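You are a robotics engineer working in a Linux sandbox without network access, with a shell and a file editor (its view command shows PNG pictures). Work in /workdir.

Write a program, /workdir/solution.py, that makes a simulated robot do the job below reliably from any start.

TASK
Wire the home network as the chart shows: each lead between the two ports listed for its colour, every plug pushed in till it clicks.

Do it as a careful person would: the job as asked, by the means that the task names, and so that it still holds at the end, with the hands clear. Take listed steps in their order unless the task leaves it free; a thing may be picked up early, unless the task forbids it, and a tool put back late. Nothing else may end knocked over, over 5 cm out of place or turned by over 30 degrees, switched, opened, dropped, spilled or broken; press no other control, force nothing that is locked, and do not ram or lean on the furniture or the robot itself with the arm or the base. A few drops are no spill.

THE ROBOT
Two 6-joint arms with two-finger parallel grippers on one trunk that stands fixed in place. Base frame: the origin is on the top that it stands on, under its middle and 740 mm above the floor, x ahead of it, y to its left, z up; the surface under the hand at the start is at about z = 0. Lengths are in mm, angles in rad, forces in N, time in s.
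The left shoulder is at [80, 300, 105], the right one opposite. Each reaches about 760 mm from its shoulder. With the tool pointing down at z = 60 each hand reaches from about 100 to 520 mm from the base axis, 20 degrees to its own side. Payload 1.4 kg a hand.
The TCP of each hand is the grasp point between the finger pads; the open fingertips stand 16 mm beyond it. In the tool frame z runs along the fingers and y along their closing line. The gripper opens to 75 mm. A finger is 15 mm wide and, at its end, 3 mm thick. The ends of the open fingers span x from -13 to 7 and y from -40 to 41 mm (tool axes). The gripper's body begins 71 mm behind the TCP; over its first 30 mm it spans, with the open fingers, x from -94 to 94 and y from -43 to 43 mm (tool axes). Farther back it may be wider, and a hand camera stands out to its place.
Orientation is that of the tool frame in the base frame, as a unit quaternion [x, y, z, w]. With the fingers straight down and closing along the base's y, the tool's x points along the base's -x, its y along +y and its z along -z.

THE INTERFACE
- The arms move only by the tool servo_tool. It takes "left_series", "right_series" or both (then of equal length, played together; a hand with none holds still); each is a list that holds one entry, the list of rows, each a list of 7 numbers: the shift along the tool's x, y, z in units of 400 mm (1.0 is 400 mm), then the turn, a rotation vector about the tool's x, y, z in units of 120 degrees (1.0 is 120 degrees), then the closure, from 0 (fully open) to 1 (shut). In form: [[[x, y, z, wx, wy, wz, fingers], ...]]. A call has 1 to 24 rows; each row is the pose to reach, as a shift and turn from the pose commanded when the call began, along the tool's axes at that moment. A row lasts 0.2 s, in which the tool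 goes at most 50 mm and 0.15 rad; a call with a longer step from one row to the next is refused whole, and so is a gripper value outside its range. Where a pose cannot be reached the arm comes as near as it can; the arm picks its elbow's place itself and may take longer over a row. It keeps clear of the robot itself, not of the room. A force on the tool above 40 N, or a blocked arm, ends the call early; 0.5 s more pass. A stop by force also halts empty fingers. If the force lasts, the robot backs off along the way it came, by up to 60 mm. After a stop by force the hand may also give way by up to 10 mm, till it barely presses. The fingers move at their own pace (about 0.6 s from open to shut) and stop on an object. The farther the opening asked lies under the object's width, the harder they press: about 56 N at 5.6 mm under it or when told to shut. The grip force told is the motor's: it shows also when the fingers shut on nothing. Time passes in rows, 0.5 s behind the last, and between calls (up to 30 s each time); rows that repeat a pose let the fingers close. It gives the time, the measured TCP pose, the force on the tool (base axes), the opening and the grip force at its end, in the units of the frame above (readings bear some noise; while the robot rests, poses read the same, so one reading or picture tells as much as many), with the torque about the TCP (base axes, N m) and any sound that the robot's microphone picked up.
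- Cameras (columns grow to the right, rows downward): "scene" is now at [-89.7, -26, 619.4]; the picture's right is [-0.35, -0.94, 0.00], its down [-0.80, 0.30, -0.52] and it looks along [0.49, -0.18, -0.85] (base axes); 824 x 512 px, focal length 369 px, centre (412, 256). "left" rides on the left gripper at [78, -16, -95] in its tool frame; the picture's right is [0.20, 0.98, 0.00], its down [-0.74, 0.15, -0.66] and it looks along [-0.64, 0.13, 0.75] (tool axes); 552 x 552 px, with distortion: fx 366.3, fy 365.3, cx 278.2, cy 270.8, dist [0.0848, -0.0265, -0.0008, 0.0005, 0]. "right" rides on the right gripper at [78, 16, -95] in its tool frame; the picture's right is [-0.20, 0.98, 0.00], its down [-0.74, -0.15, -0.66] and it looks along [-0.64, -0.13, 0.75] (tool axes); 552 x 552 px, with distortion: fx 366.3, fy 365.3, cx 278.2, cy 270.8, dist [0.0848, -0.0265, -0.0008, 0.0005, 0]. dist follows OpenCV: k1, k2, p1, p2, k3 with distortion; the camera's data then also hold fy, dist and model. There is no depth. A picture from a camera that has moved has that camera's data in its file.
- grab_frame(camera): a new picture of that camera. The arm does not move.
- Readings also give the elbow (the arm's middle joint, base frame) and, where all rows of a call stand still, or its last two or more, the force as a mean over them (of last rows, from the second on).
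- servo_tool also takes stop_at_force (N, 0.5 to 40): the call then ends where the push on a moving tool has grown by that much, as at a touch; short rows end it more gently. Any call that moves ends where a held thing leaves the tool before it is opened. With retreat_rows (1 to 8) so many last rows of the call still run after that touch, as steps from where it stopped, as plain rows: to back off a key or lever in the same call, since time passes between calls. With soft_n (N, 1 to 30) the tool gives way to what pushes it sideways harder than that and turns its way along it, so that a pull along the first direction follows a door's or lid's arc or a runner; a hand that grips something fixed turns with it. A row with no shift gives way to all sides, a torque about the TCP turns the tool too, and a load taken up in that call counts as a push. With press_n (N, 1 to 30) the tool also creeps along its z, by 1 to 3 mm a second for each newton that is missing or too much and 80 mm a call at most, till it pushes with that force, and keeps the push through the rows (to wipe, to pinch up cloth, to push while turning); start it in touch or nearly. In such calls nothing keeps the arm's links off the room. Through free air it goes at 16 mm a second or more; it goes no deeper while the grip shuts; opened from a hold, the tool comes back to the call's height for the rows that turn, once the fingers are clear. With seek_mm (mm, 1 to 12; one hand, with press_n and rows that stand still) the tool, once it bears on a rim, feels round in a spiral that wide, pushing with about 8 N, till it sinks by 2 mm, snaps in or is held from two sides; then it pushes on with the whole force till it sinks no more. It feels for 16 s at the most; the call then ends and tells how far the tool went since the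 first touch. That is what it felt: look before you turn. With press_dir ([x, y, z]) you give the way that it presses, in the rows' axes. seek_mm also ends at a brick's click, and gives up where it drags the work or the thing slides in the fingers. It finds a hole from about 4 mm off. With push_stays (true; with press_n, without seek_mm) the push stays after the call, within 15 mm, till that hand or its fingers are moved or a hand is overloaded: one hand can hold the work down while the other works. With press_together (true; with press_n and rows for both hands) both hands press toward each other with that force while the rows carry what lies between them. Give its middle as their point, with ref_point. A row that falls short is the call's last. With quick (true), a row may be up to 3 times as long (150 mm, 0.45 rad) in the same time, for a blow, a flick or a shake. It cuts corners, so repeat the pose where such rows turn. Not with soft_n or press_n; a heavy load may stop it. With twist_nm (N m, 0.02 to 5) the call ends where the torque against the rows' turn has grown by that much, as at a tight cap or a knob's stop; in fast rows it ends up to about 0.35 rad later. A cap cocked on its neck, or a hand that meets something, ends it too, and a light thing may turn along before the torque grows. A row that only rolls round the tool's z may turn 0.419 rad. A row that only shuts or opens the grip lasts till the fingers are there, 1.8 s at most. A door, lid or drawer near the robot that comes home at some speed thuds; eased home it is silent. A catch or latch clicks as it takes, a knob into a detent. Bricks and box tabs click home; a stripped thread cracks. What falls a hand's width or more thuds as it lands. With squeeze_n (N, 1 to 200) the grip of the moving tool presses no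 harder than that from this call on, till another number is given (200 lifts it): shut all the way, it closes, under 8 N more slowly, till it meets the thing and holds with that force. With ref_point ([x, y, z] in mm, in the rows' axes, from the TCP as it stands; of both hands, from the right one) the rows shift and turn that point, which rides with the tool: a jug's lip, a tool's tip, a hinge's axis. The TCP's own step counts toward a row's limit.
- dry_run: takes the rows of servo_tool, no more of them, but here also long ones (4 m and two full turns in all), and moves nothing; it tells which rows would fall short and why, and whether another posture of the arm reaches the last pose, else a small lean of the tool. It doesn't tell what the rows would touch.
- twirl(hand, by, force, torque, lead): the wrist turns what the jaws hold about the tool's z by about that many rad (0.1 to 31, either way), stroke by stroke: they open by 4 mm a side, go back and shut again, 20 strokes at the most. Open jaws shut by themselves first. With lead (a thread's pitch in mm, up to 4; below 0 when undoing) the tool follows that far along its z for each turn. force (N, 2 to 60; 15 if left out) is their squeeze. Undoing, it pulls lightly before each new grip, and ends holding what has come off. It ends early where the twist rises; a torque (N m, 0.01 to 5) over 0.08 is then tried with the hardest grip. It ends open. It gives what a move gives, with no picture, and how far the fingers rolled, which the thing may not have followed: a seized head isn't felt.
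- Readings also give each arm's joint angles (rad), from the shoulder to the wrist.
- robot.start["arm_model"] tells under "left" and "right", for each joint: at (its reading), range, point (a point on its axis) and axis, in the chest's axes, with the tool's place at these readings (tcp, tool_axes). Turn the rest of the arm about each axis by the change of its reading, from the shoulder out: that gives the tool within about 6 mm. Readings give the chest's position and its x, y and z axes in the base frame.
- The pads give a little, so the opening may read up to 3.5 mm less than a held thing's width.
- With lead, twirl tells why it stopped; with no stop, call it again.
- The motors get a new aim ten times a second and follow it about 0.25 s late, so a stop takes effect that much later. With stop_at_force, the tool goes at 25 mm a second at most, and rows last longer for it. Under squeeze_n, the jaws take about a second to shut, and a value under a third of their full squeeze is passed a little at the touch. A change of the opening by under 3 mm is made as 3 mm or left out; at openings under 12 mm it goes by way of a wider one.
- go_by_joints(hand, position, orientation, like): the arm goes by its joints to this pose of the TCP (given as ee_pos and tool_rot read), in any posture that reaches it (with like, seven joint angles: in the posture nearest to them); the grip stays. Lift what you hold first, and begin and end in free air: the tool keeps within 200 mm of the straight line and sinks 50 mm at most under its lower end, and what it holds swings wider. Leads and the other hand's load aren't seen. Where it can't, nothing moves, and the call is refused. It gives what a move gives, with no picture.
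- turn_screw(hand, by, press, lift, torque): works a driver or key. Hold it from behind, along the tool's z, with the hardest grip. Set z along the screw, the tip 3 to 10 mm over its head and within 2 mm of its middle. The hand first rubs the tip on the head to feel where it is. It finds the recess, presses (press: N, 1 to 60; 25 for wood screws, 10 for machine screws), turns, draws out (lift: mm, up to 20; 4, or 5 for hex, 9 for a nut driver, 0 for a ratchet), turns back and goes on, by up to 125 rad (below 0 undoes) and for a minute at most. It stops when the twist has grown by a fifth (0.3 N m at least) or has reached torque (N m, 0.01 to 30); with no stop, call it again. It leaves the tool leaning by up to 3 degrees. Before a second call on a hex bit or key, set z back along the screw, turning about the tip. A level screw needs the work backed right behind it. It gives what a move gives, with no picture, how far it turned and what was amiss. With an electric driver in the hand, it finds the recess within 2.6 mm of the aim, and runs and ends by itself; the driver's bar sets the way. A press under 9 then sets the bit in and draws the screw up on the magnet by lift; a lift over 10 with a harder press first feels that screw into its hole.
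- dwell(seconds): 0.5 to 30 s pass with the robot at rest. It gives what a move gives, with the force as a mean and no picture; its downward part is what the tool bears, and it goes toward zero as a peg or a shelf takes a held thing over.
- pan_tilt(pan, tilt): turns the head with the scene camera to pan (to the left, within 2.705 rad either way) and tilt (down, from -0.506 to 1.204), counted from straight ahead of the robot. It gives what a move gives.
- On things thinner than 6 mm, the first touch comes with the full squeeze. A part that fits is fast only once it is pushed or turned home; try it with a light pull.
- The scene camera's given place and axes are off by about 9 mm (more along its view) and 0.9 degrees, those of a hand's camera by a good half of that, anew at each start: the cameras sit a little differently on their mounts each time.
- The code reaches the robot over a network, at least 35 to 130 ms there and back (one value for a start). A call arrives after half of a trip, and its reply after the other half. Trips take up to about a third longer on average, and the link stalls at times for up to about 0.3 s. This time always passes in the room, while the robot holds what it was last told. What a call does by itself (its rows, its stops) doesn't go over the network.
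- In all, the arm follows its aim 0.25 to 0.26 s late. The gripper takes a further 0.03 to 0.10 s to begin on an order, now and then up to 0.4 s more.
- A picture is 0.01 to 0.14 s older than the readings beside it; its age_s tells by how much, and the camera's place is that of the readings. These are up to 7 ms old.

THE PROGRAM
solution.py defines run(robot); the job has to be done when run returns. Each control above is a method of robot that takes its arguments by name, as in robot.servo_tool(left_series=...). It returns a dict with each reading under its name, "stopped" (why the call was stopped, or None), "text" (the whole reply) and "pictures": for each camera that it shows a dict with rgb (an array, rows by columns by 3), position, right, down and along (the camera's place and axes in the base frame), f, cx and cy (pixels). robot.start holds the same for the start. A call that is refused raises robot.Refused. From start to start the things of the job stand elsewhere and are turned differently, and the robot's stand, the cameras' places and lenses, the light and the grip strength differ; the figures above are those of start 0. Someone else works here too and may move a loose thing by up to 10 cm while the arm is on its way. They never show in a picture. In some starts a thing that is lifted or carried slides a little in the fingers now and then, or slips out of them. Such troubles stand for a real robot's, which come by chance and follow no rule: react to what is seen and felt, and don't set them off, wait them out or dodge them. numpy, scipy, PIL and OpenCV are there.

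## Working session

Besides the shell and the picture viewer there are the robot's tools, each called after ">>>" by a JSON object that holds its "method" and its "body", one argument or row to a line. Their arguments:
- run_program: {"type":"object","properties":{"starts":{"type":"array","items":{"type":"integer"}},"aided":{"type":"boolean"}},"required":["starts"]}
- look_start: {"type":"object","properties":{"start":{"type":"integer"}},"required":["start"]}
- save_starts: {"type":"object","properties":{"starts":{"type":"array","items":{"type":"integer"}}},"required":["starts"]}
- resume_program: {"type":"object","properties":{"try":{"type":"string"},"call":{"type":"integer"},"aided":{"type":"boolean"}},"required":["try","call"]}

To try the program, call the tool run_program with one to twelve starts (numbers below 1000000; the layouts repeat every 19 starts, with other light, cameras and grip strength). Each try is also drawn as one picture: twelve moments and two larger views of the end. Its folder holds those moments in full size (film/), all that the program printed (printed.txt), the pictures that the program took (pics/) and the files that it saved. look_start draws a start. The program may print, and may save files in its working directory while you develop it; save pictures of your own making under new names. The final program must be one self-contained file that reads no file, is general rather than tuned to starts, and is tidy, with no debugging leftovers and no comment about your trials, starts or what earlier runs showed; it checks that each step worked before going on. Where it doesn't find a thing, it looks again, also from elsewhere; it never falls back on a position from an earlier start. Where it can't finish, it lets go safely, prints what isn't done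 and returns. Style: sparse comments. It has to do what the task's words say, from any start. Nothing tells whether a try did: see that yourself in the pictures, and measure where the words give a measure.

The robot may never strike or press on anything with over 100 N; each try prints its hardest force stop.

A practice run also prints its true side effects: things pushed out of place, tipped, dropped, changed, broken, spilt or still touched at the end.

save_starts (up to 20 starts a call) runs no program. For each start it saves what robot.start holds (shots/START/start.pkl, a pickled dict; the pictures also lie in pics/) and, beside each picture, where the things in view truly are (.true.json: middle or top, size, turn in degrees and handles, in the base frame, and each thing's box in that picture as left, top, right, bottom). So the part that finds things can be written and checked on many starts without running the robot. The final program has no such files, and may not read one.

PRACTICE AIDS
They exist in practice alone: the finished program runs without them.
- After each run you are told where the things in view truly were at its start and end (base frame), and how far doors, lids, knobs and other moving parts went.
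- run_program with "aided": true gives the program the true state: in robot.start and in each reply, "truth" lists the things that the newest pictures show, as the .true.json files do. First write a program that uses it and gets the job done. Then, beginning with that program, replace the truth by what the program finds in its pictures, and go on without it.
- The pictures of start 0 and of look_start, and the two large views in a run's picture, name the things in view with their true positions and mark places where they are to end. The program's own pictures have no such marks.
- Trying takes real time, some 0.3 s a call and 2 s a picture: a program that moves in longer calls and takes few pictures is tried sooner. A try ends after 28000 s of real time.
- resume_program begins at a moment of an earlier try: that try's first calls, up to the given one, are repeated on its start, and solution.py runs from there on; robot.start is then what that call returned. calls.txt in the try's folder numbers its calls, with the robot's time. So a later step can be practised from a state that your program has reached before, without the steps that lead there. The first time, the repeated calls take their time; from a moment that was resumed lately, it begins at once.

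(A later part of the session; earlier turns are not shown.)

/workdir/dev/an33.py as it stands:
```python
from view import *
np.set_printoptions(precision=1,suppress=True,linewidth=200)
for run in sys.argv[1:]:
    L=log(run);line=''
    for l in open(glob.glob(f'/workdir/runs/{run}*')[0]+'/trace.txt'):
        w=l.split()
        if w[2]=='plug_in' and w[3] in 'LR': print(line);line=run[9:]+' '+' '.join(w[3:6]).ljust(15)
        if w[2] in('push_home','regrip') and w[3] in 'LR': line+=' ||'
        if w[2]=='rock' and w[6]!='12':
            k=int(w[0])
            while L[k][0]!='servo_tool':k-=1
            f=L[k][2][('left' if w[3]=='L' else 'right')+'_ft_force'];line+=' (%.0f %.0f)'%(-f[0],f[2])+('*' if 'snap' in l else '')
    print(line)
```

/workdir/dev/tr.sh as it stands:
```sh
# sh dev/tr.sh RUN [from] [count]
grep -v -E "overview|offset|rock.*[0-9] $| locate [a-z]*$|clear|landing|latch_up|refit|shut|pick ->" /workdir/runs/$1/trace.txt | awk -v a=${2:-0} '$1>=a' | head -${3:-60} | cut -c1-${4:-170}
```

>>> {"method": "run_program", "body": {
  "starts": [3,22,41,8,27,13]
}}

```text
start 3: the program crashed; ended at 106 s after 55 calls; force stops 0; side effects: none; picture: runs/033_start3/film.png
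truly, at the start (base frame, mm): red patch lead middle [300.0, 239.0, 3.0]; red plug middle [397.0, 226.0, 6.0], turned -110.0 degrees; red plug middle [384.0, 188.0, 6.0], turned -110.0 degrees; yellow patch lead middle [298.0, 328.0, 3.0]; yellow plug middle [395.0, 312.0, 6.0], turned -111.0 degrees; yellow plug middle [380.0, 275.0, 6.0], turned -111.0 degrees; green patch lead middle [272.0, -71.0, 3.0]; green plug middle [380.0, -38.0, 6.0], turned -83.0 degrees; green plug middle [385.0, -78.0, 6.0], turned -83.0 degrees; orange patch lead middle [337.0, 143.0, 4.0]; orange plug middle [447.0, 154.0, 7.0], turned 102.0 degrees; orange plug middle [443.0, 126.0, 6.0], turned 73.0 degrees; blue patch lead middle [349.0, 57.0, 3.0]; blue plug middle [457.0, 35.0, 6.0], turned -111.0 degrees; blue plug middle [452.0, 10.0, 6.0], turned -107.0 degrees; pink patch lead middle [213.0, -183.0, 3.0]
truly, at the end (base frame, mm): red patch lead middle [300.0, 239.0, 3.0]; red plug middle [397.0, 226.0, 6.0], turned -110.0 degrees; red plug middle [384.0, 188.0, 6.0], turned -110.0 degrees; yellow patch lead middle [298.0, 328.0, 3.0]; yellow plug middle [395.0, 312.0, 6.0], turned -111.0 degrees; yellow plug middle [380.0, 275.0, 6.0], turned -111.0 degrees; green patch lead middle [272.0, -71.0, 3.0]; green plug middle [380.0, -38.0, 6.0], turned -83.0 degrees; green plug middle [385.0, -78.0, 6.0], turned -83.0 degrees; orange patch lead middle [339.0, 130.0, 4.0]; orange plug middle [446.0, 154.0, 7.0], turned 107.0 degrees; orange plug middle [448.0, 123.0, 6.0], turned 83.0 degrees; blue patch lead middle [349.0, 57.0, 3.0]; blue plug middle [457.0, 35.0, 6.0], turned -111.0 degrees; blue plug middle [452.0, 10.0, 6.0], turned -107.0 degrees; pink patch lead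 middle [213.0, -183.0, 3.0]
plugged 0 failures {'orange': 48}
Traceback (most recent call last):
  File "solution.py", line 4, in run
    def run(robot): x32.main(robot)
                    ~~~~~~~~^^^^^^^
  File "/workdir/dev/x32.py", line 7, in main
    def main(robot): har.main(robot,act)
                     ~~~~~~~~^^^^^^^^^^^
  File "/workdir/dev/har.py", line 74, in main
    job=Job(robot);(act or Job.run)(job);job.overview()
                                         ~~~~~~~~~~~~^^
  File "/workdir/dev/har.py", line 35, in g
    try: r=f(*a,**k)
           ~^^^^^^^^
  File "/workdir/dev/sol.py", line 1439, in overview
    hand.withdraw()
    ~~~~~~~~~~~~~^^
  File "/workdir/dev/sol.py", line 1101, in withdraw
    self.go(raised(self.tool(), CRUISE), hand_pose((x, y, 150), 0, 12 * DEG), pace=40, rest=0)
    ~~~~~~~^^^^^^^^^^^^^^^^^^^^^^^^^^^^^^^^^^^^^^^^^^^^^^^^^^^^^^^^^^^^^^^^^^^^^^^^^^^^^^^^^^^
  File "/workdir/dev/sol.py", line 1069, in go
    self.move(*targets, **how)
    ~~~~~~~~~^^^^^^^^^^^^^^^^^
  File "/workdir/dev/sol.py", line 886, in move
    aims, q = self.path(*[(target, pace) for target in targets])
              ~~~~~~~~~^^^^^^^^^^^^^^^^^^^^^^^^^^^^^^^^^^^^^^^^^
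  File "/workdir/dev/sol.py", line 876, in path
    raise Mishap("out of reach")
sol.Mishap: out of reach

start 22: the program ran to its end; ended at 357 s after 177 calls; force stops 0; side effects: none; picture: runs/033_start22/film.png
truly, at the start (base frame, mm): red patch lead middle [300.0, 239.0, 3.0]; red plug middle [397.0, 226.0, 6.0], turned -110.0 degrees; red plug middle [384.0, 188.0, 6.0], turned -110.0 degrees; yellow patch lead middle [298.0, 328.0, 3.0]; yellow plug middle [395.0, 312.0, 6.0], turned -111.0 degrees; yellow plug middle [380.0, 275.0, 6.0], turned -111.0 degrees; green patch lead middle [272.0, -71.0, 3.0]; green plug middle [380.0, -38.0, 6.0], turned -83.0 degrees; green plug middle [385.0, -78.0, 6.0], turned -83.0 degrees; orange patch lead middle [337.0, 143.0, 4.0]; orange plug middle [447.0, 154.0, 7.0], turned 102.0 degrees; orange plug middle [443.0, 126.0, 6.0], turned 73.0 degrees; blue patch lead middle [349.0, 57.0, 3.0]; blue plug middle [457.0, 35.0, 6.0], turned -111.0 degrees; blue plug middle [452.0, 10.0, 6.0], turned -107.0 degrees; pink patch lead middle [213.0, -183.0, 3.0]
truly, at the end (base frame, mm): red patch lead middle [297.0, 190.0, 3.0]; red plug middle [395.0, 226.0, 6.0], turned -85.0 degrees; red plug middle [389.0, 146.0, 6.0], turned -100.0 degrees; yellow patch lead middle [298.0, 328.0, 3.0]; yellow plug middle [395.0, 312.0, 6.0], turned -111.0 degrees; yellow plug middle [380.0, 275.0, 6.0], turned -111.0 degrees; green patch lead middle [272.0, -71.0, 3.0]; green plug middle [380.0, -38.0, 6.0], turned -83.0 degrees; green plug middle [385.0, -78.0, 6.0], turned -83.0 degrees; orange patch lead middle [377.0, -33.0, 17.0]; orange plug middle [478.0, 59.0, 28.0], turned -90.0 degrees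; orange plug middle [478.0, -127.0, 28.0], turned -92.0 degrees; blue patch lead middle [349.0, 40.0, 3.0]; blue plug middle [460.0, 34.0, 6.0], turned -105.0 degrees; blue plug middle [456.0, 9.0, 6.0], turned -97.0 degrees; pink patch lead middle [213.0, -183.0, 3.0]
plugged 2 failures {}

start 41: the program ran to its end; ended at 794 s after 401 calls; force stops 0; side effects: none; picture: runs/033_start41/film.png
truly, at the start (base frame, mm): red patch lead middle [300.0, 239.0, 3.0]; red plug middle [397.0, 226.0, 6.0], turned -110.0 degrees; red plug middle [384.0, 188.0, 6.0], turned -110.0 degrees; yellow patch lead middle [298.0, 328.0, 3.0]; yellow plug middle [395.0, 312.0, 6.0], turned -111.0 degrees; yellow plug middle [380.0, 275.0, 6.0], turned -111.0 degrees; green patch lead middle [272.0, -71.0, 3.0]; green plug middle [380.0, -38.0, 6.0], turned -83.0 degrees; green plug middle [385.0, -78.0, 6.0], turned -83.0 degrees; orange patch lead middle [337.0, 143.0, 4.0]; orange plug middle [447.0, 154.0, 7.0], turned 102.0 degrees; orange plug middle [443.0, 126.0, 6.0], turned 73.0 degrees; blue patch lead middle [349.0, 57.0, 3.0]; blue plug middle [457.0, 35.0, 6.0], turned -111.0 degrees; blue plug middle [452.0, 10.0, 6.0], turned -107.0 degrees; pink patch lead middle [213.0, -183.0, 3.0]
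truly, at the end (base frame, mm): red patch lead middle [297.0, 227.0, 3.0]; red plug middle [395.0, 227.0, 6.0], turned -101.0 degrees; red plug middle [386.0, 189.0, 6.0], turned -102.0 degrees; yellow patch lead middle [297.0, 329.0, 3.0]; yellow plug middle [391.0, 315.0, 6.0], turned -112.0 degrees; yellow plug middle [383.0, 278.0, 6.0], turned -111.0 degrees; green patch lead middle [272.0, -71.0, 3.0]; green plug middle [380.0, -38.0, 6.0], turned -83.0 degrees; green plug middle [385.0, -78.0, 6.0], turned -83.0 degrees; orange patch lead middle [208.0, 200.0, 5.0]; orange plug middle [325.0, 183.0, 7.0], turned 93.0 degrees; orange plug middle [307.0, 263.0, 6.0], turned 112.0 degrees; blue patch lead middle [349.0, 55.0, 3.0]; blue plug middle [457.0, 35.0, 6.0], turned -112.0 degrees; blue plug middle [452.0, 10.0, 6.0], turned -107.0 degrees; pink patch lead middle [213.0, -183.0, 3.0]
plugged 0 failures {'orange': 3}

start 8: the program ran to its end; ended at 1117 s after 644 calls; force stops 0; side effects: none; picture: runs/033_start8/film.png
truly, at the start (base frame, mm): red patch lead middle [339.0, 275.0, 3.0]; red plug middle [435.0, 295.0, 6.0], turned -90.0 degrees; red plug middle [435.0, 255.0, 6.0], turned -90.0 degrees; yellow patch lead middle [366.0, 334.0, 3.0]; yellow plug middle [456.0, 373.0, 6.0], turned -79.0 degrees; yellow plug middle [464.0, 334.0, 6.0], turned -79.0 degrees; green patch lead middle [274.0, 51.0, 6.0]; green plug middle [378.0, 14.0, 6.0], turned -121.0 degrees; green plug middle [362.0, -23.0, 6.0], turned -121.0 degrees; orange patch lead middle [299.0, 117.0, 15.0]; orange plug middle [386.0, 187.0, 8.0], turned -141.0 degrees; orange plug middle [400.0, 161.0, 7.0], turned -154.0 degrees; blue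 patch lead middle [352.0, 104.0, 3.0]; blue plug middle [461.0, 76.0, 6.0], turned -114.0 degrees; blue plug middle [444.0, 40.0, 6.0], turned -114.0 degrees; pink patch lead middle [335.0, -270.0, 5.0]
truly, at the end (base frame, mm): red patch lead middle [339.0, 274.0, 3.0]; red plug middle [435.0, 295.0, 6.0], turned -89.0 degrees; red plug middle [435.0, 255.0, 6.0], turned -90.0 degrees; yellow patch lead middle [383.0, 237.0, 18.0]; yellow plug middle [477.0, 272.0, 29.0], turned -90.0 degrees; yellow plug middle [478.0, 203.0, 28.0], turned -90.0 degrees; green patch lead middle [357.0, -3.0, 7.0]; green plug middle [465.0, -26.0, 7.0], turned -90.0 degrees; green plug middle [446.0, -65.0, 6.0], turned -113.0 degrees; orange patch lead middle [393.0, 20.0, 19.0]; orange plug middle [478.0, -77.0, 28.0], turned -92.0 degrees; orange plug middle [478.0, 109.0, 29.0], turned -90.0 degrees; blue patch lead middle [352.0, 104.0, 3.0]; blue plug middle [461.0, 76.0, 6.0], turned -114.0 degrees; blue plug middle [444.0, 40.0, 6.0], turned -114.0 degrees; pink patch lead middle [336.0, -272.0, 5.0]
plugged 5 failures {'black': 15}

start 27: the program ran to its end; ended at 1518 s after 870 calls; force stops 1, the hardest at 44 N; side effects: none; picture: runs/033_start27/film.png
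truly, at the start (base frame, mm): red patch lead middle [339.0, 275.0, 3.0]; red plug middle [435.0, 295.0, 6.0], turned -90.0 degrees; red plug middle [435.0, 255.0, 6.0], turned -90.0 degrees; yellow patch lead middle [366.0, 334.0, 3.0]; yellow plug middle [456.0, 373.0, 6.0], turned -79.0 degrees; yellow plug middle [464.0, 334.0, 6.0], turned -79.0 degrees; green patch lead middle [274.0, 51.0, 6.0]; green plug middle [378.0, 14.0, 6.0], turned -121.0 degrees; green plug middle [362.0, -23.0, 6.0], turned -121.0 degrees; orange patch lead middle [299.0, 117.0, 15.0]; orange plug middle [386.0, 187.0, 8.0], turned -141.0 degrees; orange plug middle [400.0, 161.0, 7.0], turned -154.0 degrees; blue patch lead middle [352.0, 104.0, 3.0]; blue plug middle [461.0, 76.0, 6.0], turned -114.0 degrees; blue plug middle [444.0, 40.0, 6.0], turned -114.0 degrees; pink patch lead middle [335.0, -270.0, 5.0]
truly, at the end (base frame, mm): red patch lead middle [342.0, 283.0, 3.0]; red plug middle [435.0, 296.0, 6.0], turned -92.0 degrees; red plug middle [439.0, 280.0, 6.0], turned -84.0 degrees; yellow patch lead middle [371.0, 174.0, 10.0]; yellow plug middle [400.0, 255.0, 6.0], turned -47.0 degrees; yellow plug middle [478.0, 202.0, 28.0], turned -89.0 degrees; green patch lead middle [296.0, 30.0, 7.0]; green plug middle [399.0, -7.0, 10.0], turned 79.0 degrees; green plug middle [380.0, -37.0, 8.0], turned 41.0 degrees; orange patch lead middle [377.0, 20.0, 18.0]; orange plug middle [478.0, 109.0, 29.0], turned -90.0 degrees; orange plug middle [478.0, -77.0, 28.0], turned -92.0 degrees; blue patch lead middle [347.0, 88.0, 3.0]; blue plug middle [461.0, 75.0, 6.0], turned -104.0 degrees; blue plug middle [445.0, 39.0, 6.0], turned -108.0 degrees; pink patch lead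 middle [335.0, -270.0, 5.0]
plugged 4 failures {'yellow': 2, 'orange': 3, 'black': 13}

start 13: the program ran to its end; ended at 163 s after 94 calls; force stops 0; side effects: none; picture: runs/033_start13/film.png
truly, at the start (base frame, mm): red patch lead middle [295.0, 224.0, 20.0]; red plug middle [392.0, 219.0, 9.0], turned 177.0 degrees; red plug middle [378.0, 180.0, 7.0], turned -152.0 degrees; yellow patch lead middle [317.0, 263.0, 3.0]; yellow plug middle [397.0, 319.0, 6.0], turned -68.0 degrees; yellow plug middle [413.0, 282.0, 6.0], turned -67.0 degrees; green patch lead middle [228.0, -40.0, 4.0]; green plug middle [341.0, -24.0, 6.0], turned -89.0 degrees; green plug middle [337.0, -53.0, 6.0], turned -86.0 degrees; orange patch lead middle [241.0, 129.0, 3.0]; orange plug middle [352.0, 152.0, 6.0], turned -89.0 degrees; orange plug middle [353.0, 112.0, 6.0], turned -89.0 degrees; blue patch lead middle [290.0, 9.0, 3.0]; blue plug middle [387.0, 56.0, 6.0], turned -64.0 degrees; blue plug middle [405.0, 20.0, 6.0], turned -64.0 degrees; pink patch lead middle [304.0, -180.0, 3.0]
truly, at the end (base frame, mm): red patch lead middle [334.0, 294.0, 18.0]; red plug middle [428.0, 332.0, 28.0], turned -89.0 degrees; red plug middle [428.0, 258.0, 29.0], turned -89.0 degrees; yellow patch lead middle [317.0, 263.0, 3.0]; yellow plug middle [397.0, 319.0, 6.0], turned -68.0 degrees; yellow plug middle [413.0, 282.0, 6.0], turned -67.0 degrees; green patch lead middle [228.0, -40.0, 4.0]; green plug middle [341.0, -24.0, 6.0], turned -89.0 degrees; green plug middle [337.0, -53.0, 6.0], turned -86.0 degrees; orange patch lead middle [242.0, 117.0, 3.0]; orange plug middle [350.0, 151.0, 6.0], turned -81.0 degrees; orange plug middle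 [353.0, 112.0, 6.0], turned -85.0 degrees; blue patch lead middle [290.0, 9.0, 3.0]; blue plug middle [387.0, 56.0, 6.0], turned -64.0 degrees; blue plug middle [405.0, 20.0, 6.0], turned -64.0 degrees; pink patch lead middle [304.0, -180.0, 3.0]
plugged 2 failures {}
```

```bash
cd /workdir; sh dev/tr.sh 033_start3 0 16; echo; sh dev/tr.sh 033_start22 0 400 | grep -E "turn_over|locate|latch_side ->|roll|MISHAP|STOP" | cut -c1-130; echo;  sh dev/tr.sh 033_start41 0 400 | grep -E "turn_over|latch_side ->|roll|MISHAP|STOP|move_plug" | sed -E 's/\(0.52,[-0-9.]*\) orange//' | cut -c1-140
```

```text
 188   33  plug_end orange 1 False
 219   33   locate -> (<-20.4 115.9 10.2 | 12 -7 -1>,<-23.5 75.4 5.7 | -17 -2 0>) 
 220   39   pick R orange <-23.5 75.4 5.7 | -17 -2 0> (0.52,0.38)
 222   46    regain R
 226   46    fingers -> (0,0,-1.75,28.30,2.20) 
 235   57   turn_over R (0.52,0.38) orange <-23.5 75.4 5.7 | -17 -2 0> <-20.4 115.9 10.2 | 12 -7 -1> 2
 238   64    pick L orange <-23.5 75.4 5.7 | -17 -2 0> (0.14,0.00)
 242   64     fingers -> (0,0,-2.25,20.30,1.16) 
 250   81    pick MISHAP the grip missed
 250   81   turn_over MISHAP the grip missed
 250   81  plug_end MISHAP the grip missed
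 250   81  inspect (orange)
 268   81   shortfall orange panel A -> None k=253
 294   81   shortfall orange switch 4 -> None k=271
 294   81  plug_end orange 1 False
 325   81   locate -> (<-22.2 117.9 9.6 | 17 -6 0>,<-18.0 76.1 6.3 | -8 -2 0>) 

 200   33   locate -> (<-20.1 115.9 10.0 | 12 -7 -0>,<-23.2 75.3 5.5 | -17 -2 0>) 
 215   54   turn_over R (0.52,0.38) orange <-23.2 75.3 5.5 | -17 -2 0> <-20.1 115.9 10.0 | 12 -7 -0> 2
 231   75    roll L (<-50.0 35.3 75.0 | 15 0 0>,<-59.7 71.4 100.0 | 15 -0 -84>,<-69.3 107.5 51.8 | 15 -0 -84>)
 275   93   locate -> (<-44.5 130.1 6.9 | 16 -3 0>,<-40.1 116.1 3.8 | 24 -2 -2>) 
 281   98   pick MISHAP no room for the fingers
 330  129   locate -> (<-50.9 139.9 6.8 | 22 -4 -3>,<-32.9 87.9 3.1 | 5 0 -3>) 
 352  150   turn_over R (0.52,0.00) orange <-32.9 87.9 3.1 | 5 0 -3> <-50.9 139.9 6.8 | 22 -4 -3> 1
 364  154    latch_side -> 0.06 
 384  172    roll L (<-50.0 107.9 75.0 | 30 0 0>,<-72.1 146.2 100.0 | 30 0 -84>,<-94.1 184.4 48.2 | 30 0 -84>)
 423  190   locate -> (<-119.1 220.2 14.2 | 47 -5 -4>,<-56.8 137.6 5.5 | 26 -1 0>) 
 429  195   pick MISHAP no room for the fingers
 477  226   locate -> (<-114.9 217.8 11.0 | 37 -1 -4>,<-65.9 117.4 4.9 | 9 -1 1>) 
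 540  270   locate -> (<-140.1 154.6 -1.1 | 88 -2 -7>) 

 225   54   turn_over R  <-23.0 75.3 5.3 | -17 -2 0> <-20.6 115.8 10.4 | 12 -6 -0> 2
 246   79    pick MISHAP the grip missed
 246   79   turn_over MISHAP the grip missed
 246   79  plug_end MISHAP the grip missed
 336  109   turn_over R  <-18.1 79.1 6.0 | -4 -2 -0> <-23.8 119.4 9.6 | 20 -6 -0> 2
 352  125    roll L (<-50.0 39.1 75.0 | 15 0 0>,<-59.7 75.2 100.0 | 15 -0 -84>,<-69.4 111.4 51.3 | 15 -0 -84>)
 398  147   pick MISHAP no room for the fingers
 398  147   move_plug orange <-38.1 113.3 6.0 | 20 -2 0> <-41.2 128.3 8.2 | 12 -3 -0> <-38.1 88.3 6.0 | 0 0 0>
 466  200   turn_over R  <-40.3 87.3 3.8 | 2 0 2> <-52.6 136.0 7.2 | 17 -4 0> 1
 478  203    latch_side -> 0.04 
 498  220    roll L (<-50.0 87.3 75.0 | 30 0 0>,<-71.0 123.7 100.0 | 30 0 -78>,<-92.0 160.1 46.9 | 30 0 -78>)
 545  243   pick MISHAP no room for the fingers
 545  243   move_plug orange <-65.5 134.4 5.4 | 28 -2 -0> <-98.4 185.9 16.9 | 35 -8 3> <-65.5 109.4 6.0 | 0 0 0>
 619  294   turn_over R  <-65.6 115.4 1.4 | 10 2 -7> <-101.2 199.7 3.4 | 42 -1 -7> 1
 631  298    latch_side -> 0.27 
 651  315    roll L (<-70.0 115.4 75.0 | 30 0 0>,<-92.5 154.4 100.0 | 30 0 -84>,<-115.0 193.4 42.1 | 30 0 -84>)
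 707  352   turn_over R  <-119.1 198.6 12.2 | 46 -6 -1> <-144.4 224.1 13.1 | 45 -7 -0> 1
 713  356    latch_side -> 0.09 
 727  376    roll L (<-70.0 198.6 75.0 | 45 0 0>,<-95.0 223.6 100.0 | 45 -0 -66>,<-120.1 248.7 30.0 | 45 -0 -66>)
 764  392   move_plug orange <-131.8 239.8 9.8 | 66 -4 -5> <-149.3 247.0 8.4 | 59 -3 -4> <-131.8 214.8 6.0 | 0 0 0>
 820  429   pick MISHAP no room for the fingers
 820  429   move_plug orange <-183.3 149.0 6.4 | -8 -1 1> <-168.9 217.3 7.9 | 1 -2 -17> <-183.3 124.0 6.0 | 0 0 0>
 883  475   turn_over R  <-185.0 111.8 6.2 | -16 -1 1> <-165.8 219.4 6.4 | 5 -2 -15> 2
 899  494    roll L (<-130.0 31.8 75.0 | -15 0 0>,<-118.4 75.3 100.0 | -15 0 -72>,<-106.7 118.8 37.0 | -15 0 -72>)
 907  516     play -> False STOP stopped in row 4 (left hand): the arm was blocked (forearm on something outside); the commanded pose is now
 908  519    roll MISHAP the arm was stopped
 908  519   turn_over MISHAP the arm was stopped
 908  519  plug_end MISHAP the arm was stopped
 970  519   move_plug orange <-99.9 102.2 5.7 | 7 -2 0> <-179.8 237.4 11.6 | 50 -0 -12> <-99.9 77.2 6.0 | 0 0 0>
1039  577   turn_over R  <-97.9 82.6 5.6 | 2 -1 -0> <-178.3 242.5 7.3 | 58 -1 -13> 2
1054  594    roll L (<-90.0 62.6 75.0 | 15 0 0>,<-101.6 106.1 100.0 | 15 0 -72>,<-113.3 149.5 35.8 | 15 0 -72>)
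1094  620   pick MISHAP no room for the fingers
1094  620   move_plug orange <-107.1 149.9 17.6 | 30 -12 -0> <-174.9 242.2 6.3 | 54 -2 -6> <-107.1 124.9 6.0 | 0 0 0>
1162  670   turn_over R  <-112.1 129.8 5.9 | 16 -2 0> <-171.4 240.1 5.0 | 49 -1 -2> 2
1178  690    roll L (<-110.0 129.8 75.0 | 30 0 0>,<-132.5 168.8 100.0 | 30 0 -66>,<-155.0 207.7 30.0 | 30 0 -66>)
1218  710   pick MISHAP no room for the fingers
1218  710   move_plug orange <-149.7 208.6 12.8 | 46 -7 -1> <-169.9 239.2 5.2 | 47 -1 1> <-149.7 183.6 6.0 | 0 0 0>
1282  769   pick MISHAP the grip missed
1282  769  plug_end MISHAP the grip missed
```

```bash
cd /workdir && for s in 8 27; do echo == $s; sh dev/tr.sh 033_start$s 0 900 | grep -E "pick [LR]|plug_in|MISHAP|STOP|turn_over|locate ->" | grep -v -E "(plug_end|move_plug) MISHAP" | awk '/black/{f=1} f' | head -32 | cut -c1-120; done; cd dev; python3 an33.py 033_start8 033_start27 033_start13 033_start22 | grep .
```

```text
== 8
 601  180   pick R black <-142.4 -326.9 3.8 | -24 -0 3> (0.52,0.00)
 611  180   pick MISHAP the plug is not there
 743  180   locate -> (<-134.8 -297.7 3.8 | -1 -1 0>,<-140.3 -328.1 0.9 | -26 2 1>) 
 743  180   pick R black <-140.3 -328.1 0.9 | -26 2 1> (0.52,0.00)
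 765  260   plug_in R backup USB
 934  286   locate -> (<-208.3 -328.6 4.8 | 117 0 -0>) 
 934  286   pick R black <-208.3 -328.6 4.8 | 117 0 -0> (0.52,-0.38)
 945  286   pick MISHAP no room for the fingers
 948  286    pick R black <-208.3 -328.6 4.8 | 117 0 -0> (0.52,0.00) ANY
 964  345    pick MISHAP the grip missed
1123  345   locate MISHAP no plug in sight
1211  345   locate MISHAP no plug in sight
1300  345   locate MISHAP no plug in sight
1425  345   locate MISHAP no plug in sight
1556  345   locate MISHAP no plug in sight
1682  345   locate MISHAP no plug in sight
1806  345   locate MISHAP no plug in sight
1940  345   locate MISHAP no plug in sight
2061  345   locate MISHAP no plug in sight
2184  345   locate MISHAP no plug in sight
2310  345   locate MISHAP no plug in sight
2431  345   locate MISHAP no plug in sight
2565  345   locate MISHAP no plug in sight
2613  345   locate -> (<-12.2 285.1 7.9 | 12 -2 1>,<-2.6 245.4 7.3 | 9 -2 1>) 
2613  345   pick L yellow <-2.6 245.4 7.3 | 9 -2 1> (0.52,0.00)
2617  345   pick MISHAP no room for the fingers
2620  345    pick L yellow <-2.6 245.4 7.3 | 9 -2 1> (0.52,0.00) ANY
2649  764   locate -> (<-19.7 277.3 6.0 | 2 -2 -0>,<-20.8 229.7 7.0 | -2 -2 1>) 
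2649  764   pick L yellow <-20.8 229.7 7.0 | -2 -2 1> (0.52,0.00)
2653  764   pick MISHAP no room for the fingers
2656  764    pick L yellow <-20.8 229.7 7.0 | -2 -2 1> (0.52,0.00) ANY
2686  791   locate -> (<-21.7 274.1 5.9 | 1 -2 -0>,<-23.6 231.2 6.7 | 0 -1 1>) 
== 27
1087  410   pick R black <-140.2 -327.0 1.0 | -23 2 3> (0.52,0.00)
1105  449   pick MISHAP the grip missed
1183  449   locate -> (<-133.7 -297.4 2.9 | -1 -1 -0>,<-139.6 -326.8 0.0 | -23 2 3>) 
1183  449   pick R black <-139.6 -326.8 0.0 | -23 2 3> (0.52,0.00)
1201  472   pick MISHAP the grip missed
1250  472   locate -> (<-132.1 -297.3 2.9 | -2 -0 -0>,<-137.1 -325.8 2.6 | -27 3 0>) 
1253  472    pick R black <-137.1 -325.8 2.6 | -27 3 0> (0.14,0.00) ANY
1271  496    pick MISHAP the grip missed
1544  496   locate -> (<-130.8 -296.6 1.6 | -0 -1 1>,<-136.3 -326.0 2.1 | -27 2 -0>) 
1544  496   pick R black <-136.3 -326.0 2.1 | -27 2 -0> (0.52,0.00)
1566  552   plug_in R backup USB
1610  597   plug_in MISHAP the plug missed its port
1655  605   locate -> (<-180.2 -320.1 0.5 | 89 2 10>,<-66.4 -453.7 7.9 | -4 -1 2>) 
1658  605    pick R black <-66.4 -453.7 7.9 | -4 -1 2> (0.52,0.00) ANY
1696  635   locate -> (<-167.1 -332.7 -1.0 | 18 3 3>,<-246.3 -477.5 -2.0 | -73 3 3>) 
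1696  635   pick R black <-167.1 -332.7 -1.0 | 18 3 3> (0.52,0.00)
1700  635   pick MISHAP no room for the fingers
1703  635    pick R black <-167.1 -332.7 -1.0 | 18 3 3> (0.52,0.00) ANY
1740  665   locate -> (<-178.1 -305.8 1.6 | 2 2 -1>,<-239.5 -404.7 0.8 | -66 -1 1>) 
1740  665   pick R black <-178.1 -305.8 1.6 | 2 2 -1> (0.52,0.00)
1755  681   plug_in R server USB
1940  724   locate MISHAP no plug in sight
2106  724   locate MISHAP no plug in sight
2301  724   locate MISHAP no plug in sight
2422  724   locate MISHAP no plug in sight
2624  724   locate MISHAP no plug in sight
2854  724   locate MISHAP no plug in sight
3048  724   locate MISHAP no plug in sight
3226  724   locate MISHAP no plug in sight
3425  724   locate MISHAP no plug in sight
3475  724   locate -> (<-12.1 284.9 7.9 | 12 -3 -0>,<-2.8 246.1 7.0 | 12 -4 1>) 
3475  724   pick L yellow <-2.8 246.1 7.0 | 12 -4 1> (0.52,0.00)
8 L panel A       (17 4) (23 7)*
8 L switch 4      (21 -1) (25 3)*
8 R backup USB    (21 3) (24 3) (24 7)*
8 L switch 1      (24 -2)*
8 L firewall LAN  (21 1) (28 3)*
27 L panel A       (12 8) (24 7)*
27 L switch 4      (24 1) (27 4)*
27 R backup USB   
27 R server USB    (20 1) (20 1)*
27 L switch 1      (19 2) (19 0)*
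13 L modem LAN     (18 -3) (22 2)*
13 L firewall WAN  (20 -2) (22 -1)*
22 R panel A       (21 -1) (23 0)*
22 R switch 4      (16 3) (30 2) (30 6) || (24 -1)*
```

```bash
cd /workdir; wc -l src/*.py; cat solution.py; cat dev/build.sh; cat src/a_geom.py src/b_edges.py
```

```text
  150 src/a_geom.py
  203 src/b_edges.py
   56 src/c_fingers.py
  318 src/d_plugs.py
   43 src/e_kin.py
  195 src/f_arm.py
  377 src/g_hand.py
  358 src/h_task.py
 1700 total
import sys
sys.path.insert(0,'/workdir/dev')
import x32
def run(robot): x32.main(robot)
cd /workdir; cat src/*.py > dev/sol.py
"""Wires the home network: nine leads, each between the two ports that the chart lists.

Lengths are in mm. Poses are 4x4 matrices. The row frame stands on the table under the middle
of the switch's face: x into the devices, y to the left, z up. A plug's frame is at the tip of
its nose: x the way it points, z toward its latch.
"""
from contextlib import contextmanager, suppress

import cv2
import numpy as np
from scipy.ndimage import gaussian_filter1d
from scipy.spatial.transform import Rotation

CHART = {
    "red": ("modem LAN", "firewall WAN"),
    "yellow": ("firewall LAN", "switch 1"),
    "green": ("switch 3", "panel B"),
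    "orange": ("switch 4", "panel A"),
    "blue": ("switch 5", "panel D"),
    "pink": ("switch 6", "panel E"),
    "purple": ("switch 7", "panel C"),
    "teal": ("switch 8", "server LAN"),
    "black": ("server USB", "backup USB"),
}

# The equipment: each port's y, and each device's left and right y, height and colour.
PORTS = {
    "modem LAN": 289.8, "firewall WAN": 215.4, "firewall LAN": 179.1,
    **{f"switch {i + 1}": 109.2 - 31.2 * i for i in range(8)},
    **{f"panel {c}": -173.0 - 31.2 * i for i, c in enumerate("ABCDE")},
    "server LAN": -360.8, "server USB": -397.1, "backup USB": -467.8,
}
DEVICES = {
    "modem": (322.8, 256.0, 54.4, (215, 215, 215)),
    "firewall": (245.9, 147.9, 54.4, (190, 35, 35)),
    "switch": (137.7, -138.0, 54.3, (30, 70, 160)),
    "panel": (-148.3, -322.6, 54.3, (30, 30, 32)),
    "server": (-332.9, -425.0, 83.2, (115, 120, 128)),
    "backup": (-435.6, -499.0, 54.1, (200, 200, 205)),
}
PORT_Z = 27.5
PORT_FRAME = (18.7, 16.8)
PORT_HOLE = {False: (13.0, 9.0), True: (13.1, 5.5)}

DEG = np.pi / 180


def unit(v):
    v = np.asarray(v, float)
    return v / np.maximum(np.linalg.norm(v, axis=-1, keepdims=True), 1e-12)


def pose(rot=None, pos=(0, 0, 0)):
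    T = np.eye(4)
    if rot is not None:
        T[:3, :3] = rot
    T[:3, 3] = pos
    return T


def shift(x=0.0, y=0.0, z=0.0):
    return pose(None, (x, y, z))


def twist(v):
    """The pose of a six-vector: shift, then rotation vector."""
    return pose(cv2.Rodrigues(np.asarray(v[3:6], float))[0], v[:3])


def untwist(T):
    return np.r_[T[:3, 3], Rotation.from_matrix(T[:3, :3]).as_rotvec()]


def turn(yaw=0.0, pitch=0.0, roll=0.0):
    return pose(Rotation.from_euler("ZYX", [yaw, pitch, roll]).as_matrix())


def angles(T):
    return Rotation.from_matrix(T[:3, :3]).as_euler("ZYX")


def inv(T):
    return pose(T[:3, :3].T, -T[:3, :3].T @ T[:3, 3])


def carry(T, points):
    return np.asarray(points, float) @ T[:3, :3].T + T[:3, 3]


def wrap(a):
    return (a + np.pi) % (2 * np.pi) - np.pi


def sample(image, uv):
    flat = np.asarray(uv, np.float32).reshape(-1, uv.shape[-2], 2)
    out = cv2.remap(image, flat, None, cv2.INTER_LINEAR, borderMode=cv2.BORDER_REPLICATE)
    return out.reshape(uv.shape[:-1] + image.shape[2:])


class View:
    """A picture, turned upright, with its lens and the camera's pose in the frame in use."""

    def __init__(self, picture):
        self.rgb = np.asarray(picture["rgb"])
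        self.size = np.array(self.rgb.shape[1::-1])
        self.focal = np.array([picture["f"], picture.get("fy", picture["f"])], float)
        self.centre = np.array([picture["cx"], picture["cy"]], float)
        self.dist = np.array(picture.get("dist", np.zeros(5)), float)
        axes = np.array([picture["right"], picture["down"], picture["along"]], float).T
        self.on_hand = "dist" in picture
        if self.on_hand:
            self.rgb = self.rgb[::-1, ::-1]
            self.centre = self.size - 1 - self.centre
            self.dist = self.dist * [1, 1, -1, -1, 1]
            axes = axes * [-1, -1, 1]
        self.rgb = np.ascontiguousarray(self.rgb, np.float32)
        self.told = pose(Rotation.from_matrix(axes).as_matrix(), picture["position"])
        self.T = self.told
        self.hidden = np.zeros(self.rgb.shape[:2], np.uint8)

    def pixels(self, X):
        depth = np.maximum(X[..., 2], 1.0)
        x, y = X[..., 0] / depth, X[..., 1] / depth
        k1, k2, p1, p2, k3 = self.dist
        r2 = np.minimum(x * x + y * y, 1.6)
        gain = 1 + r2 * (k1 + r2 * (k2 + r2 * k3))
        u = x * gain + 2 * p1 * x * y + p2 * (r2 + 2 * x * x)
        v = y * gain + 2 * p2 * x * y + p1 * (r2 + 2 * y * y)
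        return np.stack([u, v], -1) * self.focal + self.centre

    def project(self, points):
        return self.pixels(carry(inv(self.T), points))

    def on_plane(self, uv, z):
        K = np.array([[self.focal[0], 0, self.centre[0]], [0, self.focal[1], self.centre[1]], [0, 0, 1]])
        xy = cv2.undistortPoints(np.asarray(uv, float).reshape(-1, 1, 2), K, self.dist)[:, 0]
        rays = np.c_[xy, np.ones(len(xy))] @ self.T[:3, :3].T
        return self.T[:3, 3] + rays * ((z - self.T[2, 3]) / np.minimum(rays[:, 2], -1e-3))[:, None]

    def shows(self, uv, margin=3):
        inside = ((uv > margin) & (uv < self.size - 1 - margin)).all(-1)
        at = np.clip(np.round(uv), 0, self.size - 1).astype(int)
        return inside & (self.hidden[at[..., 1], at[..., 0]] == 0)

    def hide(self, X):
        """Marks what lies behind the hull of these points, given in the camera's frame."""
        if X[:, 2].min() > 10:
            hull = cv2.convexHull(np.round(np.clip(self.pixels(X), -4000, 4000)).astype(np.int32))
            cv2.fillConvexPoly(self.hidden, hull, 1)
            cv2.polylines(self.hidden, [hull], True, 1, 2)


# ---------------------------------------------------------------- fitting outlines to a picture

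class Outline:
    """Points on a thing's edges, each with the edge's direction, the way outward, a kind and a spread in pixels."""

    def __init__(self):
        self.parts = []

    def line(self, a, b, out, kind, count, spread=0.45):
        a, b = np.asarray(a, float), np.asarray(b, float)
        steps = np.linspace(0.12, 0.88, count)[:, None]
        each = np.ones((count, 1))
        self.parts.append(np.hstack([a + steps * (b - a), each * unit(b - a), each * [*out, kind, spread]]))

    def array(self):
        return np.vstack(self.parts)


def across(view, T, edges):
    """Where the edge points fall in the picture, and the outward normals there."""
    uv = view.pixels(carry(T, edges[:, :3]))
    along = view.pixels(carry(T, edges[:, :3] + 0.1 * edges[:, 3:6])) - uv
    out = view.pixels(carry(T, edges[:, :3] + 0.1 * edges[:, 6:9])) - uv
    normal = unit(along[:, ::-1] * [1, -1])
    return uv, normal * np.where((normal * out).sum(1) < 0, -1, 1)[:, None]


def fit_outline(view, T, outline, respond, prior, sigma, reaches, pivot):
    """Refines T (thing to camera) by its edges.

    The prior pose has the spread sigma (or that covariance) about pivot, a frame of the thing.
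    Gives the pose, its information about pivot, the edge points in view and which of them fit.
    """
    back = inv(pivot)
    weight = np.linalg.inv(sigma if np.ndim(sigma) == 2 else np.diag(np.square(sigma)))
    x = untwist(inv(prior @ pivot) @ T @ pivot)
    info, edges, good = weight, np.zeros((0, 11)), np.zeros(0, bool)
    for reach in reaches:
        edges = outline(T)
        uv, normal = across(view, T, edges)
        seen = view.shows(uv) & view.shows(uv + 2 * normal) & view.shows(uv - 2 * normal)
        edges, uv, normal = edges[seen], uv[seen], normal[seen]
        good = np.zeros(len(edges), bool)
        if len(edges) < 6:
            break
        steps = np.arange(-reach - 3, reach + 3.01, 0.5)
        strength = respond(view, uv[:, None] + normal[:, None] * steps[:, None], edges[:, 9].astype(int))
        strength, steps = strength[:, 5:-5], steps[5:-5]
        peak = (strength[:, 1:-1] >= strength[:, :-2]) & (strength[:, 1:-1] > strength[:, 2:])
        merit = peak * strength[:, 1:-1] * np.exp(-0.5 * (steps[1:-1] / reach) ** 2)
        k, rows = merit.argmax(1) + 1, np.arange(len(edges))
        a, b, c = strength[rows, k - 1], strength[rows, k], strength[rows, k + 1]
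        found = (merit.max(1) > 0) & (b > 1)
        offset = steps[k] + 0.25 * np.clip((a - c) / np.minimum(a - 2 * b + c, -1e-9), -1, 1)
        target = (uv * normal).sum(1) + offset

        def misfit(v):
            return (view.pixels(carry(prior @ pivot @ twist(v) @ back, edges[:, :3])) * normal).sum(1) - target

        r = misfit(x)
        J = np.array([(misfit(x + 1e-4 * e) - r) / 1e-4 for e in np.eye(6)]).T
        dx = np.zeros(6)
        for scale in np.geomspace(reach, max(0.5, reach / 4), 6):
            w = found * np.minimum(b / 3, 1) / (1 + ((r + J @ dx) / scale) ** 2) ** 2 / edges[:, 10] ** 2
            info = J.T @ (J * w[:, None]) + weight
            dx = -np.linalg.solve(info, J.T @ (w * r) + weight @ x)
        x = x + dx
        good = found & (np.abs(r + J @ dx) < 0.9)
        T = prior @ pivot @ twist(x) @ back
    return T, info, edges, good


def best_shift(view, T, edges, respond, reach):
    """T, shifted across the picture by up to so many pixels to where its edges show best."""
    uv, normal = across(view, T, edges)
    seen = view.shows(uv)
    if seen.sum() < 6:
        return T
    edges, uv, normal = edges[seen], uv[seen], normal[seen]
    far = np.ceil(1.5 * reach) + 3
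    steps = np.arange(-far, far + 0.01, 0.5)
    strength = np.tanh(respond(view, uv[:, None] + normal[:, None] * steps[:, None], edges[:, 9].astype(int)) / 3)
    strength = gaussian_filter1d(np.maximum(strength, 0), 2, axis=1) / edges[:, 10:]
    moves = np.mgrid[-reach:reach + 1, -reach:reach + 1].reshape(2, -1).T
    at = np.round(2 * (normal @ moves.T + far)).astype(int)
    score = np.take_along_axis(strength, at, 1).sum(0) * (1 - 0.12 * (moves ** 2).sum(1) / reach ** 2)
    return shift(*moves[score.argmax()] * np.median(carry(T, edges[:, :3])[:, 2]) / view.focal) @ T


def slope(values):
    """Change per pixel along profiles that are sampled every half pixel."""
    return 2 * gaussian_filter1d(values, 1.2, axis=1, order=1, mode="nearest")


# ---------------------------------------------------------------- the row of devices

HOLE, FRAME, CASE = range(3)


def row_outline():
    o = Outline()
    for name, y in PORTS.items():
        shapes = [(HOLE, PORT_HOLE["USB" in name])]
        if name.split()[0] not in ("modem", "backup"):
            shapes.append((FRAME, PORT_FRAME))
        for kind, (w, h) in shapes:
            for s in (-1, 1):
                z = PORT_Z + s * h / 2
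                o.line((0, y - w / 2, z), (0, y + w / 2, z), (0, 0, s), kind, 5)
                side = y + s * w / 2
                o.line((0, side, PORT_Z - h / 2), (0, side, PORT_Z + h / 2), (0, s, 0), kind, 4)
    for left, right, height, _ in DEVICES.values():
        count = int((left - right) / 9)
        o.line((0, left + 3, height), (0, right - 3, height), (0, 0, 1), CASE, count, 2.0)
        o.line((0, left + 3, 1), (0, right - 3, 1), (0, 0, -1), CASE, count, 2.0)
        o.line((0, left, 0), (0, left, height), (0, 1, 0), CASE, 7, 1.5)
        o.line((0, right, 0), (0, right, height), (0, -1, 0), CASE, 7, 1.5)
    return o.array()


ROW_EDGES = row_outline()


def row_response(view, uv, kind):
    rgb = sample(view.rgb, uv)
    port = slope(np.log(rgb.mean(-1) + 25)) * np.where(kind == HOLE, 1, -1)[:, None]
    return np.where((kind == CASE)[:, None], np.linalg.norm(slope(np.log(rgb + 25)), axis=-1) / 1.4, port) / 0.035


def face_features(rgb):
    light = cv2.GaussianBlur(np.log(rgb.mean(-1) + 25), (0, 0), 0.9)
    dz, dy = np.gradient(light)
    share = rgb / (rgb.sum(-1, keepdims=True) + 30)
    red = np.clip((share[..., 0] - 0.4) / 0.12, 0, 1)
    blue = np.clip((share[..., 2] - 0.45) / 0.08, 0, 1)
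    return np.dstack([np.tanh(dy * 8), np.tanh(dz * 8), 0.3 * (2 * red - 1), 0.3 * (2 * blue - 1)]).astype(np.float32)


def face_template():
    """The row's face at 1 mm a pixel, from y = 340 and z = 60 on."""
    image = np.full((240, 3440, 3), (70, 85, 100), np.float32)

    def paint(y, z, w, h, colour):
        corner = np.round(4 * np.array([340.5 - y - w / 2, 60.5 - z - h / 2])).astype(int)
        image[max(corner[1], 0):corner[1] + round(4 * h), corner[0]:corner[0] + round(4 * w)] = colour

    for left, right, height, colour in DEVICES.values():
        paint((left + right) / 2, 35, left - right, 70, colour)
    for name, y in PORTS.items():
        paint(y, PORT_Z, *PORT_FRAME, (170, 175, 180))
        paint(y, PORT_Z, *PORT_HOLE["USB" in name], (30, 32, 35))
    return face_features(cv2.resize(image, None, fx=0.25, fy=0.25, interpolation=cv2.INTER_AREA))


FACE = face_template()


def search_row(view, guesses, reach):
    """Camera poses in the row frame, the best first, from guesses shifted in y and z."""
    z, y = np.meshgrid(np.arange(60 + reach[1], -reach[1], -1.0), np.arange(340 + reach[0], -520 - reach[0], -1.0),
                       indexing="ij")
    grid = np.dstack([0 * y, y, z])
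    found = []
    for T in guesses:
        X = carry(inv(T), grid)
        uv = view.pixels(X)
        valid = view.shows(uv) & (X[..., 2] > 40)
        score = cv2.matchTemplate(face_features(sample(view.rgb, uv)) * valid[..., None], FACE, cv2.TM_CCORR)
        for _ in range(2):
            _, top, _, (du, dv) = cv2.minMaxLoc(score)
            found.append((top, shift(0, du - reach[0], dv - reach[1]) @ T))
            score[:, max(du - 15, 0):du + 16] = -np.inf
    return [T for _, T in sorted(found, key=lambda pair: -pair[0])]


def fit_row(view, start, prior, sigma, pivot, reaches, search=0):
    """The camera pose in the row frame, by the row's edges. Pivot is a frame of the camera."""
    near = carry(inv(start), ROW_EDGES[:, :3])[:, 2] > 40
    sideways = (start[1, 3] - ROW_EDGES[:, 1]) * ROW_EDGES[:, 7] > 0
    edges = ROW_EDGES[near & ~(sideways & (ROW_EDGES[:, 9] == CASE))]
    T = best_shift(view, inv(start), edges, row_response, search) if search else inv(start)
    T, info, edges, good = fit_outline(view, T, lambda T: edges, row_response, inv(prior), sigma, reaches, prior @ pivot)
    return inv(T), info, good[edges[:, 9] != CASE], good[edges[:, 9] == CASE]


def row_agreement(view, T):
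    """How well the picture matches the row's face, seen from the camera pose T."""
    z, y = np.meshgrid(np.arange(60, 0, -1.0), np.arange(340, -520, -1.0), indexing="ij")
    X = carry(inv(T), np.dstack([0 * y, y, z]))
    uv = view.pixels(X)
    valid = (view.shows(uv) & (X[..., 2] > 40))[..., None]
    seen, known = face_features(sample(view.rgb, uv)) * valid, FACE * valid
    return (seen * known).sum() / (np.linalg.norm(seen) * np.linalg.norm(known) + 1e-6)


def find_row(view, guesses, reach, tries):
    """The camera pose in the row frame and its agreement, where the guesses are rough."""
    fits = [fit_row(view, T, T, [15, 15, 15, 0.03, 0.02, 0.04], inv(T), [5, 4, 3, 2, 2, 1.5] if view.on_hand
                    else [2, 2, 2, 1.5, 1.5])[0] for T in search_row(view, guesses, reach)[:tries]]
    scores = [row_agreement(view, T) for T in fits]
    return fits[int(np.argmax(scores))], max(scores)
```

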